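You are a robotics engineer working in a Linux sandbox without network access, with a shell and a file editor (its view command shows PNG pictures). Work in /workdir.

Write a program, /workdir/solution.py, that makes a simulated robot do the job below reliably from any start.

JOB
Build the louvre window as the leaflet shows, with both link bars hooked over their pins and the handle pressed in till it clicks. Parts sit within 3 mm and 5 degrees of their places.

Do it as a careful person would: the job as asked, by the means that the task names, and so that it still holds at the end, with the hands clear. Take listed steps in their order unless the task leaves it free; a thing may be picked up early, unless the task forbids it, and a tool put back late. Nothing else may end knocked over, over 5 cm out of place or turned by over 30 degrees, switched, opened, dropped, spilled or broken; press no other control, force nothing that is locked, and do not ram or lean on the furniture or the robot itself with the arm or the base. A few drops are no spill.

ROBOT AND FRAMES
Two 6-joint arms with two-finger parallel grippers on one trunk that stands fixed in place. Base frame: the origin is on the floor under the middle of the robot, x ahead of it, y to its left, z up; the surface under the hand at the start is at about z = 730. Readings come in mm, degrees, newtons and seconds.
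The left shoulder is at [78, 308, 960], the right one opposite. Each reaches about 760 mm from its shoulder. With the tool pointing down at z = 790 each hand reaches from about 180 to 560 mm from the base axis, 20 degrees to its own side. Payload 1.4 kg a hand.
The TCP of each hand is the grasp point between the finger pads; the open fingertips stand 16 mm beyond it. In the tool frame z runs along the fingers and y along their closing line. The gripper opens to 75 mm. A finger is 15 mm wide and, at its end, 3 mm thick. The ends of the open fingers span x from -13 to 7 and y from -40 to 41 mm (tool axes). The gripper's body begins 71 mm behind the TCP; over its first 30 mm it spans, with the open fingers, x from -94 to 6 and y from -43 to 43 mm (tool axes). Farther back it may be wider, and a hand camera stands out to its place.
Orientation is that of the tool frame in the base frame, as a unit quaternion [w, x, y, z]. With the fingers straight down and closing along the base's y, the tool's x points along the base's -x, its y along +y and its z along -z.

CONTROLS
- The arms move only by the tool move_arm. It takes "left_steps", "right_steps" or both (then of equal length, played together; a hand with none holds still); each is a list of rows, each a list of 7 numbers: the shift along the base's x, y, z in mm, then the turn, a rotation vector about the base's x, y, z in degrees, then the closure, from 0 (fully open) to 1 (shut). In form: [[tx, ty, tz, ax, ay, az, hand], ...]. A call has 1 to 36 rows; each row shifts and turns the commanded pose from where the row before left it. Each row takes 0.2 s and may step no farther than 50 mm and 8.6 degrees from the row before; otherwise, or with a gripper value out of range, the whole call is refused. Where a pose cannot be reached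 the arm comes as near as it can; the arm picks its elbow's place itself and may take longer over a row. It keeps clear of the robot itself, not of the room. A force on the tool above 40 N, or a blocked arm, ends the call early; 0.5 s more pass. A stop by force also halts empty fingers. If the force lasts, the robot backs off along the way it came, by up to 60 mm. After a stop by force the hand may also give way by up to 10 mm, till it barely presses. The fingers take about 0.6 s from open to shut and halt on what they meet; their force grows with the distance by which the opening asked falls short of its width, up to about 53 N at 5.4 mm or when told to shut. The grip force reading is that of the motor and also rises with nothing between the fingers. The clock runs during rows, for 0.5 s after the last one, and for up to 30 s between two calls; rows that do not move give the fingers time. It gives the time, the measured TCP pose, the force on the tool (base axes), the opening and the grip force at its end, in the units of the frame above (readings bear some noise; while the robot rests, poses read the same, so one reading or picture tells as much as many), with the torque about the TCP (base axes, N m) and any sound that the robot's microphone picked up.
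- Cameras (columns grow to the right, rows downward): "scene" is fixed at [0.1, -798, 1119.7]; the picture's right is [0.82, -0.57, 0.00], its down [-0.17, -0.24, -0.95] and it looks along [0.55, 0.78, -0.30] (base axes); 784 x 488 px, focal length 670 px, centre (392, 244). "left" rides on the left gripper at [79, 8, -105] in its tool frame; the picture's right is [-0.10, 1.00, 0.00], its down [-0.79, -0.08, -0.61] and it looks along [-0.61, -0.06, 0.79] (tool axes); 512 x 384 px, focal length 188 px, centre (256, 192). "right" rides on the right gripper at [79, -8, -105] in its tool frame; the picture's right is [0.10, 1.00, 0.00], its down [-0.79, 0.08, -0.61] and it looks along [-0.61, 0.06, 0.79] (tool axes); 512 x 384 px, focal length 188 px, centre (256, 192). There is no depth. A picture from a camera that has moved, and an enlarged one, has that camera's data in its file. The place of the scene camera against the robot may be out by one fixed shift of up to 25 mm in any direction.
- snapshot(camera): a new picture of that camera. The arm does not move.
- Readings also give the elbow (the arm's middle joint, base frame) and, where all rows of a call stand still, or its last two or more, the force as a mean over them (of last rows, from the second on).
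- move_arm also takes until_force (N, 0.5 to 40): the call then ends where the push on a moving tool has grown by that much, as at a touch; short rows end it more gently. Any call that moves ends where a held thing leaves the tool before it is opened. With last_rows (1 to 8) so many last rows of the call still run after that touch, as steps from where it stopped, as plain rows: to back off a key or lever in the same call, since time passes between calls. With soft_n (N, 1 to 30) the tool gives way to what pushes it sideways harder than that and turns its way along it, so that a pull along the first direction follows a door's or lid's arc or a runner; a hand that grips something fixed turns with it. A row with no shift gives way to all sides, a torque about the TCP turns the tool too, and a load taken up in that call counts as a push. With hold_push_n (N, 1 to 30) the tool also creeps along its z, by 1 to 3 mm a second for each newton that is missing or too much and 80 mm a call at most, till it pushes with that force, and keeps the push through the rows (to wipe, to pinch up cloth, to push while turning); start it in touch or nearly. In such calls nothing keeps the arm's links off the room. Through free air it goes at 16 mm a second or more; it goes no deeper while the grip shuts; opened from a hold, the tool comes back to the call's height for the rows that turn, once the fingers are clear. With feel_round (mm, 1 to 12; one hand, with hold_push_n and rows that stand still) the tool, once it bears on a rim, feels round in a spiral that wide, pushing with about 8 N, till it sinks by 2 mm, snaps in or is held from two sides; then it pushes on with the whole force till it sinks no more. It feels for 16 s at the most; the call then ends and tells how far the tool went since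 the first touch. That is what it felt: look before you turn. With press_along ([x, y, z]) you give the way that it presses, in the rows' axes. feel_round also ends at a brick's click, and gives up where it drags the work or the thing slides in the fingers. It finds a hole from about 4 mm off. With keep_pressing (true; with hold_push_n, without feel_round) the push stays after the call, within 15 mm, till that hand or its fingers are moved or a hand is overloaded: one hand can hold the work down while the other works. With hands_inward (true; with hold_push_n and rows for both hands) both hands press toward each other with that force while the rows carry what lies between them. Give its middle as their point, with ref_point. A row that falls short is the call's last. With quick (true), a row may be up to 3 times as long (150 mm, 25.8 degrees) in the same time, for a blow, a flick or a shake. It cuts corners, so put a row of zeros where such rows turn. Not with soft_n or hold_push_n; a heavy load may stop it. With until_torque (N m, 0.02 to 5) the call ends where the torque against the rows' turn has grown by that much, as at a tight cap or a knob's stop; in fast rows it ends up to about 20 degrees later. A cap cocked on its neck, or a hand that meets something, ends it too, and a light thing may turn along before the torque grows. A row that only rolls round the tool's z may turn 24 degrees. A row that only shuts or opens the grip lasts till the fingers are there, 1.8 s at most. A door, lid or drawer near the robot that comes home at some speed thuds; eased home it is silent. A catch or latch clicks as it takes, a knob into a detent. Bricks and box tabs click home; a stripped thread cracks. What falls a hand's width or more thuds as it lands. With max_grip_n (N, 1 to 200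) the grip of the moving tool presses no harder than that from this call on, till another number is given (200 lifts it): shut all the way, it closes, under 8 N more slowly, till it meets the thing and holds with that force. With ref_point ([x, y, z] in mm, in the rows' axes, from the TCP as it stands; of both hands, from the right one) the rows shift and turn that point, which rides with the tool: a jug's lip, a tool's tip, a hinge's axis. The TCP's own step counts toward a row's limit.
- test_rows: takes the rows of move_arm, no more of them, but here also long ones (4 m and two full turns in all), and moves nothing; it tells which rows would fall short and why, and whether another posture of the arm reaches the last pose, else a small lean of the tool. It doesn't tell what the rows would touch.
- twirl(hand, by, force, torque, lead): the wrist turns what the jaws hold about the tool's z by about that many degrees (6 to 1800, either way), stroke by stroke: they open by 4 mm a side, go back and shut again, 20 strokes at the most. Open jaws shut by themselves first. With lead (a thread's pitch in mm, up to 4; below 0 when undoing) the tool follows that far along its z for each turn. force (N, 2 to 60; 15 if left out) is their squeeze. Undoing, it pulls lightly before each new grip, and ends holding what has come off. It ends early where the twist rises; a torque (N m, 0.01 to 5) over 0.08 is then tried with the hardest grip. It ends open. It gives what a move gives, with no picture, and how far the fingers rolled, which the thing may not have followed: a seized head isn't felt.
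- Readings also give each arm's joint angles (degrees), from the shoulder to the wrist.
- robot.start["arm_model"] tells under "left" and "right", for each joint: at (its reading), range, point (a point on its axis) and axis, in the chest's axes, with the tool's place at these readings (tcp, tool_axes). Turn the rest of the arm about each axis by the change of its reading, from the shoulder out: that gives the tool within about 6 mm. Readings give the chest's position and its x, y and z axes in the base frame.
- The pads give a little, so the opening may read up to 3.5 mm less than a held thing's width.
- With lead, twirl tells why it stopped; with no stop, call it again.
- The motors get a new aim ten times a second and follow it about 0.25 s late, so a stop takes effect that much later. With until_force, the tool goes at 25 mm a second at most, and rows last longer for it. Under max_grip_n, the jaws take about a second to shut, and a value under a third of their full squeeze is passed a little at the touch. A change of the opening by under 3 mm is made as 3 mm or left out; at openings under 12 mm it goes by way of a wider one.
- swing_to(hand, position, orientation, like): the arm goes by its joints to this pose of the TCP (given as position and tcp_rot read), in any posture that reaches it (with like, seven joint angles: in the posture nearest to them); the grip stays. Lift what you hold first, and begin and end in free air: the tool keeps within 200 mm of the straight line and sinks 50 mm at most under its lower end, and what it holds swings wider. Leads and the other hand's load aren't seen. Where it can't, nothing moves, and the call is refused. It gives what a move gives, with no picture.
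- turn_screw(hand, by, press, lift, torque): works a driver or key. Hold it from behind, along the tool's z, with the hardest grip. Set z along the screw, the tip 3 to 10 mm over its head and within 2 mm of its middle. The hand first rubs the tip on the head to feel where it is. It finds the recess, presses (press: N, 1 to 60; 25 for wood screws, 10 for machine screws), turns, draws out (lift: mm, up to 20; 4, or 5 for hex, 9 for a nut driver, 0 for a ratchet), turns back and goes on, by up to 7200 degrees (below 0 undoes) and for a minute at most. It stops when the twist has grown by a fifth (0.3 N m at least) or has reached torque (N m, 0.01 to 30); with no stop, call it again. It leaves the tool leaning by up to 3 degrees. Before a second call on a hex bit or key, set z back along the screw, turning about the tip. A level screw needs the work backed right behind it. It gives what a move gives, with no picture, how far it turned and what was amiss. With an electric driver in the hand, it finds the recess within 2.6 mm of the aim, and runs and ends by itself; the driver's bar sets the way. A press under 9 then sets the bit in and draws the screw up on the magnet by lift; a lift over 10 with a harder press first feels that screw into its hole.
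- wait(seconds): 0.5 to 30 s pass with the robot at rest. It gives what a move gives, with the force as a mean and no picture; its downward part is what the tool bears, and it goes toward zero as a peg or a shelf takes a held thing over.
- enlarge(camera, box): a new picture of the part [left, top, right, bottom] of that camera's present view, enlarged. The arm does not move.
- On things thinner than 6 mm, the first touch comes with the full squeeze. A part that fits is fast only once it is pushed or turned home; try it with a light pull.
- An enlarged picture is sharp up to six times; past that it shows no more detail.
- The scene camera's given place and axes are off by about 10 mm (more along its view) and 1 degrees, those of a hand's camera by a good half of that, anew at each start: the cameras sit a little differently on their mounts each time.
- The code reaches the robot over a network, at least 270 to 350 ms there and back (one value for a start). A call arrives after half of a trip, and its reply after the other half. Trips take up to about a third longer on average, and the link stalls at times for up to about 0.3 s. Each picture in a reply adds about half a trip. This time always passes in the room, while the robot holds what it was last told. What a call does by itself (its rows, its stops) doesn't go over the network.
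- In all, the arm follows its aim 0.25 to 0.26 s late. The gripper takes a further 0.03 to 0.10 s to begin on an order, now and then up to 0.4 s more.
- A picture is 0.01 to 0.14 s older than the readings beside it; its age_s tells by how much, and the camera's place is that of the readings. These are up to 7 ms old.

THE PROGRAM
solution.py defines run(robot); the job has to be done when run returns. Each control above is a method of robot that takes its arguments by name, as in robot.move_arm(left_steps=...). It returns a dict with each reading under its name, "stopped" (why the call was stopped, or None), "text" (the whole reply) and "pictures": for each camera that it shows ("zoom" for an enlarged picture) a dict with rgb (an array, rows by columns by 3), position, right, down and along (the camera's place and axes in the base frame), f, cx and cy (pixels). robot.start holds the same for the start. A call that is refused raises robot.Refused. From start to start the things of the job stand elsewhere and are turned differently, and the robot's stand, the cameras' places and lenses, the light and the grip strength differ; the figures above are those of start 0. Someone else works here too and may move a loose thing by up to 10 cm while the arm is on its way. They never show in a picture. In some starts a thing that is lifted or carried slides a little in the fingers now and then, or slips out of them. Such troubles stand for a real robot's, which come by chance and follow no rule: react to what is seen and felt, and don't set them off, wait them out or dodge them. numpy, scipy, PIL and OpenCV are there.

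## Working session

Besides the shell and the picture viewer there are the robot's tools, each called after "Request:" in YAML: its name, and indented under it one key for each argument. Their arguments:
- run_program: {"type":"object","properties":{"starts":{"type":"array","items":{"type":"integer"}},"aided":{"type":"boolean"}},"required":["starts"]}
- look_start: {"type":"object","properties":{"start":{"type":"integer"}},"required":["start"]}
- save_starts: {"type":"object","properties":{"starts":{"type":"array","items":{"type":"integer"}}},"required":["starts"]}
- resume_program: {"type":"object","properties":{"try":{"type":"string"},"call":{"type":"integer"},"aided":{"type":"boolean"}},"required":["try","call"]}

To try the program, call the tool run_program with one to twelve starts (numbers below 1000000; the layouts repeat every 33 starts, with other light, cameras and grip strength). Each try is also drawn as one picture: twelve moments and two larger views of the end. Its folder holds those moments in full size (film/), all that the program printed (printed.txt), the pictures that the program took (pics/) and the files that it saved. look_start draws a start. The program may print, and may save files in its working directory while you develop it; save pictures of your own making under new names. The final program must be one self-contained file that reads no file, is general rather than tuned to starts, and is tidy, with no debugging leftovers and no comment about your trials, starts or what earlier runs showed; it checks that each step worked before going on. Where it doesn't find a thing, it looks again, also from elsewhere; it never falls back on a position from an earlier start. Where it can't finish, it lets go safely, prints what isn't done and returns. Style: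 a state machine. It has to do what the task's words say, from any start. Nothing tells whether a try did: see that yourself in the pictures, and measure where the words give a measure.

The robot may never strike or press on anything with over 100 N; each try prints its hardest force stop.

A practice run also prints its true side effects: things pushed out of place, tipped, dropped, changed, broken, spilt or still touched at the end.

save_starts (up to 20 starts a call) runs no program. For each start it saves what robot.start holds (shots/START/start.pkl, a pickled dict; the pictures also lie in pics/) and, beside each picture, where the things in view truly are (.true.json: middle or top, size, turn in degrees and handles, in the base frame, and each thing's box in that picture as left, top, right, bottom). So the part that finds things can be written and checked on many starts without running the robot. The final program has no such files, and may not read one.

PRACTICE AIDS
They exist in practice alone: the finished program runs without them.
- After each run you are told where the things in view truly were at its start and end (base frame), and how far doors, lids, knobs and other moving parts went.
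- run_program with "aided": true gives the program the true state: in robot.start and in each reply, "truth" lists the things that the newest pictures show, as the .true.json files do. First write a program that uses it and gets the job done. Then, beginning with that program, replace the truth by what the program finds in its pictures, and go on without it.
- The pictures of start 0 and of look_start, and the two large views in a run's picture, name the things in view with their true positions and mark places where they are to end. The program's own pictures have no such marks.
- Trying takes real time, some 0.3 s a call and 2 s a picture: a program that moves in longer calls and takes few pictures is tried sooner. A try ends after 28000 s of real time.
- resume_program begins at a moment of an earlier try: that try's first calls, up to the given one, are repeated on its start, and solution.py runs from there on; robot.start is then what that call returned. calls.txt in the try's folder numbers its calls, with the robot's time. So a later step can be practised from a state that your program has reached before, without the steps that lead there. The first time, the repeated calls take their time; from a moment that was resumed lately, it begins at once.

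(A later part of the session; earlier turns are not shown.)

```bash
cd /workdir && ls && wc -l src/*.py dev/*.py
```

```text
build.py
dev
pics
probe1.py
probe2.py
runs
shots
solution.py
src
start0
tmp
  205 src/a_geometry.py
   86 src/b_models.py
  154 src/c_arm.py
  257 src/d_vision.py
  327 src/e_motion.py
  108 src/f_scene.py
    4 dev/S.py
   65 dev/base.py
   57 dev/calib.py
   44 dev/dbg.py
   36 dev/kin.py
   25 dev/mock.py
   14 dev/ortho.py
  124 dev/vis.py
 1506 total
```

```bash
cd /workdir && cat src/a_geometry.py src/b_models.py src/c_arm.py
```

```text
"""Builds the louvre window: six clips, three slats, two link bars and the handle, in the leaflet's order.

The hand cameras find the frame, and every sight of it also calibrates the arms. Each part is found by fitting
its model to the pictures, picked up, passed from hand to hand where reach or grip call for it, lined up by
eye and pressed home. Lengths are in mm, angles in degrees; a pose is a 4 x 4 matrix in the base frame.
"""
import itertools
import re

import cv2
import numpy as np
from scipy.sparse.csgraph import dijkstra
from scipy.spatial import ConvexHull
from scipy.spatial.distance import cdist
from scipy.spatial.transform import Rotation

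TABLE = 730.0
UP = np.array([0.0, 0.0, 1.0])


class Setback(Exception):
    """A step did not work; the state machine decides how to go on."""


# ---------------------------------------------------------------- geometry

def norm(v):
    return np.linalg.norm(v, axis=-1)


def unit(v):
    v = np.asarray(v, float)
    return v / (norm(v)[..., None] + 1e-12)


def pose(R=np.eye(3), p=(0, 0, 0)):
    T = np.zeros(np.broadcast_shapes(np.shape(R)[:-2], np.shape(p)[:-1]) + (4, 4))
    T[..., :3, :3], T[..., :3, 3], T[..., 3, 3] = R, p, 1
    return T


def shift(x, y, z):
    return pose(p=np.stack(np.broadcast_arrays(x, y, z), -1))


def turn(axis, degrees):
    """Turns about "x", "y" or "z", as poses."""
    k, a = "xyz".index(axis), np.radians(degrees)
    i, j = (k + 1) % 3, (k + 2) % 3
    T = np.zeros(np.shape(a) + (4, 4))
    T[..., k, k] = T[..., 3, 3] = 1
    T[..., i, i] = T[..., j, j] = np.cos(a)
    T[..., j, i], T[..., i, j] = np.sin(a), -np.sin(a)
    return T


def inv(T):
    R = np.swapaxes(T[..., :3, :3], -1, -2)
    return pose(R, -(R @ T[..., :3, 3:])[..., 0])


def put(T, points):
    """Points given in the axes of a pose (or of several), in the outer axes."""
    points = np.asarray(points, float)
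    origin = T[..., :3, 3] if points.ndim == 1 else T[..., None, :3, 3]
    return points @ np.swapaxes(T[..., :3, :3], -1, -2) + origin


def nudge(T, step, about=None):
    """The pose shifted by step[:3] and turned by the rotation vector step[3:]."""
    step = np.asarray(step, float)
    about = T[..., :3, 3] if about is None else about
    R = Rotation.from_rotvec(step[..., 3:].reshape(-1, 3), degrees=True).as_matrix().reshape(step.shape[:-1] + (3, 3))
    return pose(R @ T[..., :3, :3], about + (R @ (T[..., :3, 3] - about)[..., None])[..., 0] + step[..., :3])


def gap(A, B):
    """The step that nudges B onto A."""
    R = A[..., :3, :3] @ np.swapaxes(B[..., :3, :3], -1, -2)
    spin = Rotation.from_matrix(R.reshape(-1, 3, 3)).as_rotvec(degrees=True).reshape(R.shape[:-1])
    return np.concatenate([A[..., :3, 3] - B[..., :3, 3], spin], -1)


def heading(z, x, p=(0, 0, 0)):
    """Poses with this z axis whose x axis is as near to x as it can be."""
    z = unit(z)
    y = unit(np.cross(z, x))
    return pose(np.stack(np.broadcast_arrays(np.cross(y, z), y, z), -1), p)


def grid(*axes):
    """All combinations of the given values, as one array for each."""
    return [a.ravel().astype(float) for a in np.meshgrid(*axes, indexing="ij")]


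def block(x, y, z):
    return np.stack(grid(x, y, z), -1)


def rod(axis, centre, rings, sides=24):
    """Corners of a round body along "x" or "z"; rings are (place on the axis, radius)."""
    a = np.arange(sides) * 2 * np.pi / sides
    corners = np.vstack([np.c_[centre[0] + r * np.cos(a), centre[1] + r * np.sin(a), np.full(sides, h)]
                         for h, r in rings])
    return corners[:, [2, 0, 1]] if axis == "x" else corners


def beads(a, b, radius, spacing=None):
    """Balls (x, y, z, radius) in a row from a to b."""
    count = int(np.ceil(norm(np.subtract(b, a)) / (spacing or radius))) + 1
    return np.c_[np.linspace(a, b, count), np.full(count, radius)]


def carry(T, balls):
    centres = put(T, balls[:, :3])
    return np.concatenate([centres, np.broadcast_to(balls[:, 3:], centres.shape[:-1] + (1,))], -1)


class Shape:
    """A body made of convex solids, with points along its edges and along lines drawn on its faces."""

    def __init__(self, solids, spacing, lines=(), boxes=None, balls=None):
        self.solids, self.balls = [np.asarray(corners, float) for corners in solids], balls
        self.boxes = np.array([[np.min(c, 0), np.max(c, 0)] for c in boxes or self.solids])
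        self.centre = (self.boxes[:, 0].min(0) + self.boxes[:, 1].max(0)) / 2
        self.radius = norm(np.vstack(self.solids) - self.centre).max()
        self.planes, rows = [], []
        for k, corners in enumerate(self.solids):
            hull = ConvexHull(corners)
            faces = hull.equations
            self.planes.append(faces[np.unique(faces.round(5), axis=0, return_index=True)[1]])
            for i, (triangle, neighbours) in enumerate(zip(hull.simplices, hull.neighbors)):
                for corner, j in enumerate(neighbours):
                    cosine = faces[i, :3] @ faces[j, :3]
                    if j > i and cosine < 0.99999:
                        a, b = corners[np.delete(triangle, corner)]
                        rows += self.along(a, b, spacing, faces[i, :3], faces[j, :3], cosine > 0.9, k)
        for line, normal in lines:
            for a, b in zip(line[:-1], line[1:]):
                rows += self.along(np.array(a, float), np.array(b, float), spacing / 2, normal, normal, False, -1)
        rows = np.array(rows)
        points, one, two = rows[:, :3], rows[:, 6:9], rows[:, 9:12]
        buried = self.holds(points + 0.05 * unit(one + two))
        for a, b in ((one, two), (two, one)):
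            beside = points + 0.05 * unit(b - a * np.sum(a * b, 1, keepdims=True))
            buried |= self.holds(beside - 0.05 * a) & ~self.holds(beside + 0.05 * a) & (rows[:, 13] >= 0)
        rows = rows[~buried]
        self.points, self.tangents, self.normals = rows[:, :3], rows[:, 3:6], rows[:, 6:12].reshape(-1, 2, 3)
        self.round, self.solid, self.length = rows[:, 12] > 0, rows[:, 13].astype(int), rows[:, 14]

    @staticmethod
    def along(a, b, spacing, one, two, is_round, solid):
        length = norm(b - a)
        n = max(1, round(length / spacing))
        return [[*(a + (b - a) * (i + 0.5) / n), *unit(b - a), *one, *two, is_round, solid, length / n]
                for i in range(n)]

    def holds(self, points):
        return np.any([(points @ E[:, :3].T + E[:, 3] < 0).all(1) for E in self.planes], 0)

    def hides(self, eye, points):
        """Which of the points the body hides from the eye."""
        hidden, rays = np.zeros(len(points), bool), points - eye
        end = 1 - 0.3 / norm(rays)
        for E in self.planes:
            slope = rays @ E[:, :3].T
            t = -(E[:, :3] @ eye + E[:, 3] + 0.02) / np.where(np.abs(slope) < 1e-9, 1e-9, slope)
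            hidden |= np.where(slope < 0, t, 0).max(1, initial=0) < np.minimum(np.where(slope < 0, 9, t).min(1), end)
        return hidden

    def seen(self, eye):
        """The edge points that the eye sees, and which of them lie on a rim."""
        facing = np.einsum("nj,nkj->nk", eye - self.points, self.normals) > 0
        rim = facing[:, 0] != facing[:, 1]
        index = np.flatnonzero(np.where(self.round, rim, facing.any(1)))
        index = index[~self.hides(eye, self.points[index])]
        return index, rim[index]


class Thing:
    """A shape at a pose."""

    def __init__(self, shape, T):
        self.shape, self.T = shape, T

    @property
    def centre(self):
        return put(self.T, self.shape.centre)

    def distance(self, points):
        """How far the points lie outside the thing's boxes."""
        local = put(inv(self.T), points)[..., None, :]
        out = np.maximum(self.shape.boxes[:, 0] - local, local - self.shape.boxes[:, 1])
        return (norm(np.maximum(out, 0)) + np.minimum(out.max(-1), 0)).min(-1)

    def clearance(self, balls, most=30.0):
        """The least distance to each set of balls, up to a bound."""
        corners = put(self.T, block(*np.c_[self.shape.boxes[:, 0].min(0), self.shape.boxes[:, 1].max(0)]))
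        centres, radii = balls[..., :3], balls[..., 3]
        near = np.maximum(corners.min(0) - centres, centres - corners.max(0)).max(-1) < radii + most
        room = np.full(radii.shape, most)
        room[near] = self.distance(centres[near]) - radii[near]
        return np.minimum(room.min(-1), most)


# ---------------------------------------------------------------- the parts, each in its own axes

JAMB, SOCKET_X, SOCKET_PITCH, FRAME_TOP = 107.0, 119.0, 88.0, 44.0
BUSH, BUSH_TOP = (139.0, -44.0), 62.0
PIN_Z, NOTCH_TOP, BOSS = 76.0, 17.0, (92.0, 0.0)


def loop(x, y, z):
    return [(x[0], y[0], z), (x[1], y[0], z), (x[1], y[1], z), (x[0], y[1], z), (x[0], y[0], z)], UP


def frame_shape():
    """Origin on the table under its middle, +x toward the jamb with the bush."""
    high = (0, FRAME_TOP)
    solids = [block((s * 128, s * 150), (-153, 153), high) for s in (-1, 1)]
    solids += [block((-128, 128), (s * 135, s * 153), high) for s in (-1, 1)]
    solids += [block((s * 110, s * 128), (-135, 135), high) for s in (-1, 1)]
    solids += [rod("z", BUSH, [(FRAME_TOP, 9.5), (BUSH_TOP, 9.5)])]
    lines = [loop((x - 4, x + 4), (y - 8, y + 8), FRAME_TOP)
             for x in (-SOCKET_X, SOCKET_X) for y in (-SOCKET_PITCH, 0, SOCKET_PITCH)]
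    lines += [([(s * 128, -135, FRAME_TOP), (s * 128, 135, FRAME_TOP)], UP) for s in (-1, 1)]
    hole = rod("z", BUSH, [(BUSH_TOP, 5)], 12)
    return Shape(solids, 8, lines + [(np.vstack([hole, hole[:1]]), UP)])


def frame_marks():
    """Pairs of spots at the height of the frame's top, the first lighter than the second, with their weights."""
    rows = [(x, y + side, x, y, 4) for x in (-SOCKET_X, SOCKET_X) for y in (-SOCKET_PITCH, 0, SOCKET_PITCH)
            for side in (-22, 22)]
    for s, t in itertools.product((-1, 1), np.linspace(-1, 1, 8)):
        rows += [(s * 143, t * 140, s * 157, t * 140, 1), (s * 117, t * 115, s * 103, t * 115, 1),
                 (t * 140, s * 146, t * 140, s * 160, 1), (t * 95, s * 142, t * 95, s * 128, 1)]
    rows = np.array(rows, float)
    return np.c_[np.vstack([rows[:, :2], rows[:, 2:4]]), np.full(2 * len(rows), FRAME_TOP)], rows[:, 4]


def clip_shape():
    """Origin at the foot, z up the channel, +x toward the tongue and the pin."""
    solids = [block((-16.5, 2.5), (s * 3, s * 6), (3.5, 84)) for s in (-1, 1)]
    solids += [np.vstack([block((-16.5, 2.5), (s * 3, s * 6), [84]), block((-16.5, 2.5), (s * 5.5, s * 6), [90])])
               for s in (-1, 1)]
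    solids += [block((-0.5, 2.5), (-3, 3), (3.5, 90)), block((-16.5, 2.5), (-6, 6), (0, 3.5)),
               block((2.5, 16), (-8, 8), (40, 50)),
               np.vstack([block((8, 16), (-8, 8), (18, 40)), block((10, 14), (-6, 6), [14])]),
               *(rod("x", (0, PIN_Z), [(a, r), (b, r)], 16) for a, b, r in ((2.5, 5, 5), (5, 11.5, 3), (11.5, 14, 5)))]
    boxes = [block((-16.5, 2.5), (-6, 6), (0, 90)), block((2.5, 16), (-8, 8), (14, 50)),
             block((2.5, 14), (-5, 5), (71, 81))]
    balls = [beads((x, 0, 5), (x, 0, 85), 6.3) for x in (-11, -3)] + [beads((9, 0, 20), (9, 0, 43), 8.5), (9, 0, 76, 6)]
    return Shape(solids, 3, boxes=boxes, balls=np.vstack(balls))


def slat_shape():
    """Origin in the middle of the lower edge, x along it."""
    x, z = grid(np.linspace(-101, 101, 25), np.linspace(4, 96, 12))
    return Shape([block((-105.5, 105.5), (-2.5, 2.5), (0, 100))], 6, balls=np.c_[x, 0 * x, z, 0 * x + 4])


def bar_shape():
    """Origin in the middle of the notched edge, x along it."""
    stops = np.array([-111.2, -SOCKET_PITCH, 0, SOCKET_PITCH, 111.2])
    teeth = [np.vstack([block((a + 3.2, b - 3.2), (-2, 2), (4.5, NOTCH_TOP)), block((a + 6, b - 6), (-2, 2), [0])])
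             for a, b in zip(stops[:-1], stops[1:])]
    balls = np.vstack([beads((-105, 0, z), (105, 0, z), 3.5, 7) for z in (3.5, 12, 20.5)])
    return Shape([block((-108, 108), (-2, 2), (NOTCH_TOP, 24)), *teeth], 4,
                 boxes=[block((-108, 108), (-2, 2), (0, 24))], balls=balls)


def handle_shape():
    """Origin at the end of the shank, z toward the grip."""
    solids = [rod("z", (0, 0), rings) for rings in ([(0, 4), (35, 4)], [(35, 4.5), (41, 8), (70, 8.8), (79, 6)])]
    return Shape(solids, 3, balls=np.vstack([beads((0, 0, 4), (0, 0, 36), 4.2), beads((0, 0, 44), (0, 0, 71), 9)]))


def tray_shape():
    """Origin on the table, x toward the boss that holds the handle."""
    spots = list(itertools.product((-90, -30, 30), (-32, 32)))
    pockets = [block((x - 11.5, x + 11.5), (y - 14, y + 14), (6, 18)) for x, y in spots]
    return Shape([block((-108, 115), (-50, 50), (0, 6)), *pockets, rod("z", BOSS, [(6, 12), (22, 12)])], 5,
                 [loop((x - 6.5, x + 6.5), (y - 9.5, y + 9.5), 18) for x, y in spots])


CLIP, SLAT, BAR, HANDLE, TRAY = clip_shape(), slat_shape(), bar_shape(), handle_shape(), tray_shape()
FRAME = frame_shape()
FRAME_MARKS, FRAME_WEIGHTS = frame_marks()


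# ---------------------------------------------------------------- the arms

UPPER_ARM, FOREARM, WRIST, ELBOW_BEND = 264.0, 252.24, 73.9, 13.76
WRIST_TO_TCP = np.array([44.0, 0.0, 166.3])
JOINT_LOW = np.array([-148, -88, 2, -88, 2, -118.0])
JOINT_HIGH = np.array([173, 118, 175, 88, 178, 118.0])
FULL_OPENING = 75.0
FINGER_Z = (-50, -42, -32, -26, -13, -6, 16)
FINGER_BACK = (-100, -80, -55, -48, -33, -27, -7)
FINGER_THICKNESS = (24, 20, 15, 12, 8.5, 7, 3)
LINK_BALLS = (beads((0, 0, 60), (0, 0, UPPER_ARM), 42),
              beads((0, 0, 0), (0, 0, FOREARM - 40), 46),
              np.vstack([beads((0, 0, 0), (0, 0, WRIST), 38), beads((-25, 0, WRIST), (-70, 0, WRIST), 37)]))
PALM_BALLS = np.vstack([beads((-44, 0, -100), (-44, 0, -170), 32), beads((0, 0, -125), (70, 0, -125), 8)]
                       + [beads((-84, y, -68), (-10, y, -68), 20) for y in (-24, 0, 24)])


def finger_balls():
    """Balls that fill the finger on the tool's +y side, with its pad at y = 0."""
    rows, z = [], 14.3
    while z > FINGER_Z[0]:
        r = np.interp(z, FINGER_Z, FINGER_THICKNESS) / 2
        rows.append(beads((6.5 - r, r, z), (np.interp(z, FINGER_Z, FINGER_BACK) + 1.3 * r, r, z), r + 0.3, 2 * r))
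        z -= 1.9 * r
    rib = beads((3, 0, -8), (3, 0, -64), 4.5, 8)
    rib[:, 1] = np.interp(rib[:, 2], FINGER_Z, FINGER_THICKNESS) - 3
    return np.vstack([*rows, rib, beads((-4, 12, -58), (-88, 12, -58), 13, 21)])


def fingertips(opening):
    """The ends of both fingers, in the tool's axes."""
    tip = np.vstack([block((-4.5, 5.5), (0, 2.5), [15.1]), block((-17, 6.5), (0, 4.8), [0])]) + [0, opening / 2, 0]
    shape = Shape([tip, tip * [1, -1, 1]], 1)
    shape.length = shape.length * (shape.points[:, 2] > 1)
    return shape


FINGER_BALLS = finger_balls()


def camera_pose(picture):
    axes = np.array([picture["right"], picture["down"], picture["along"]]).T
    return pose(Rotation.from_matrix(axes).as_matrix(), picture["position"])


class Arm:
    """One arm: its kinematics, the errors of its readings, and what it holds.

    Plans are made in true joint angles; the motors' readings differ from those by an offset and a sag.
    The errors are: six joint offsets, the sag of two wrist joints, five for the base and six for the camera.
    """

    def __init__(self, side, start):
        self.side, self.sign = side, 1 if side == "right" else -1
        self.drawn_base = shift(60, -300 * self.sign, start["chest position"][2])
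        self.errors = np.zeros(19)
        self.held, self.closure = None, 0.0
        self.read(start)
        self.aim = self.motors.copy()
        self.drawn_mount = inv(self.fk(self.motors, self.drawn_base)) @ camera_pose(start["pictures"][side])

    def base(self, errors=None):
        return nudge(self.drawn_base, (self.errors if errors is None else errors)[..., 8:13] @ np.eye(5, 6))

    def links(self, q, base=None):
        """Poses of the upper arm, forearm, wrist and tool."""
        q = np.moveaxis(q, -1, 0)
        base = self.base() if base is None else base
        upper = base @ turn("z", self.sign * q[0]) @ shift(20, 0, 0) @ turn("y", q[1])
        fore = upper @ shift(0, 0, UPPER_ARM) @ turn("y", q[2] - ELBOW_BEND)
        wrist = fore @ shift(0, 0, FOREARM) @ turn("y", q[3] + ELBOW_BEND)
        roll = turn("x", self.sign * (q[4] - 90)) @ turn("z", self.sign * q[5])
        return upper, fore, wrist, wrist @ shift(0, 0, WRIST) @ roll @ shift(*WRIST_TO_TCP)

    def fk(self, q, base=None):
        return self.links(q, base)[3]

    def ik(self, T, margin=2.0):
        """Joint angles for tool poses; NaN where the arm can't get there with this many degrees to spare."""
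        T = inv(self.base()) @ T
        wrist = put(T, -WRIST_TO_TCP)
        azimuth = np.degrees(np.arctan2(wrist[..., 1], wrist[..., 0]))
        M = turn("z", -azimuth) @ T
        pitch = np.arctan2(M[..., 0, 2], M[..., 2, 2]) % (2 * np.pi)
        out = norm(wrist[..., :2]) - 20 - WRIST * np.sin(pitch)
        up = wrist[..., 2] - WRIST * np.cos(pitch)
        cosine = (out ** 2 + up ** 2 - UPPER_ARM ** 2 - FOREARM ** 2) / (2 * UPPER_ARM * FOREARM)
        bend = np.arccos(np.clip(cosine, -1, 1))
        lift = np.arctan2(out, up) - np.arctan2(FOREARM * np.sin(bend), UPPER_ARM + FOREARM * np.cos(bend))
        q = np.degrees(np.stack([self.sign * np.radians(azimuth), lift, bend, pitch - lift - bend,
                                 self.sign * np.arcsin(np.clip(-M[..., 1, 2], -1, 1)),
                                 self.sign * np.arctan2(M[..., 1, 0], M[..., 1, 1])], -1))
        q += [0, 0, ELBOW_BEND, -ELBOW_BEND, 90, 0]
        return np.where((self.room(q) > margin)[..., None], q, np.nan)

    def room(self, q):
        """Degrees left to the nearest joint limit, or to a nearly straight elbow."""
        motors = q - self.errors[:6]
        limits = np.minimum(motors - JOINT_LOW, JOINT_HIGH - motors).min(-1)
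        return np.minimum(limits, (motors[..., 2] - ELBOW_BEND - 14) / 2)

    def gravity(self, q):
        """Rough torques (N m) of the arm's weight on its joints."""
        a, b, c = (np.radians(q[..., 1:k].sum(-1) - bend) for k, bend in ((2, 0), (3, ELBOW_BEND), (4, 0)))
        side = np.radians(q[..., 4] - 90)
        wrist = np.sin(c) * (0.96 + 0.48 * np.cos(side))
        elbow = wrist + 5.1 * np.sin(b)
        return np.stack([0 * a, elbow + 8.2 * np.sin(a), elbow, wrist, -0.48 * np.sin(side) * np.cos(c), 0 * a], -1)

    def deflection(self, q, errors=None):
        """True joint angles less the motors' readings."""
        errors = self.errors if errors is None else errors
        return errors[..., :6] + errors[..., 6:8] @ np.eye(6)[3:5] * self.gravity(q)

    def friction(self, q):
        """Degrees by which each joint trails its command."""
        return [0.2, 0.25, 0.2, 0.3, 0.3, 0.3] + np.abs(self.gravity(q)) * [0, 0.06, 0.03, 0, 0, 0]

    def mount(self, errors=None):
        return self.drawn_mount @ nudge(np.eye(4), (self.errors if errors is None else errors)[..., 13:])

    def camera(self, motors, errors=None):
        return self.fk(motors + self.deflection(motors, errors), self.base(errors)) @ self.mount(errors)

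    @property
    def q(self):
        return self.motors + self.deflection(self.motors)

    @property
    def tool(self):
        return self.fk(self.q)

    def read(self, reply):
        """Takes over the readings; the finer pose reading sharpens the joint angles."""
        q = np.delete(reply[self.side + "_joint angles"], 2)
        axes = Rotation.from_quat(np.roll(reply[self.side + "_tcp_rot"], -1)).as_matrix()
        T, trust = self.fk(q, self.drawn_base), np.array([1, 1, 1, 1.6, 1.6, 1.6]) / 0.1
        J = gap(self.fk(q + 0.01 * np.eye(6), self.drawn_base), T).T * trust[:, None] / 0.01
        miss = gap(pose(axes, reply[self.side + "_position"]), T) * trust
        self.motors = q + np.linalg.solve(J.T @ J + np.eye(6) / 0.04 ** 2, J.T @ miss)
        self.opening = reply[self.side + "_width"]
        self.force = np.array(reply.get(self.side + "_mean force", reply[self.side + "_contact_force"]))

    def hand_balls(self, opening):
        """The gripper and its camera as balls in the tool's axes."""
        finger = FINGER_BALLS + [0, opening / 2, 0, 0]
        return np.vstack([finger, finger * [1, -1, 1, 1], PALM_BALLS, [88, -8 * self.sign, -122, 19]])

    def balls(self, q, opening):
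        *links, tool = self.links(q)
        return np.concatenate([carry(tool, self.hand_balls(opening))]
                              + [carry(T, balls) for T, balls in zip(links, LINK_BALLS)], -2)
```

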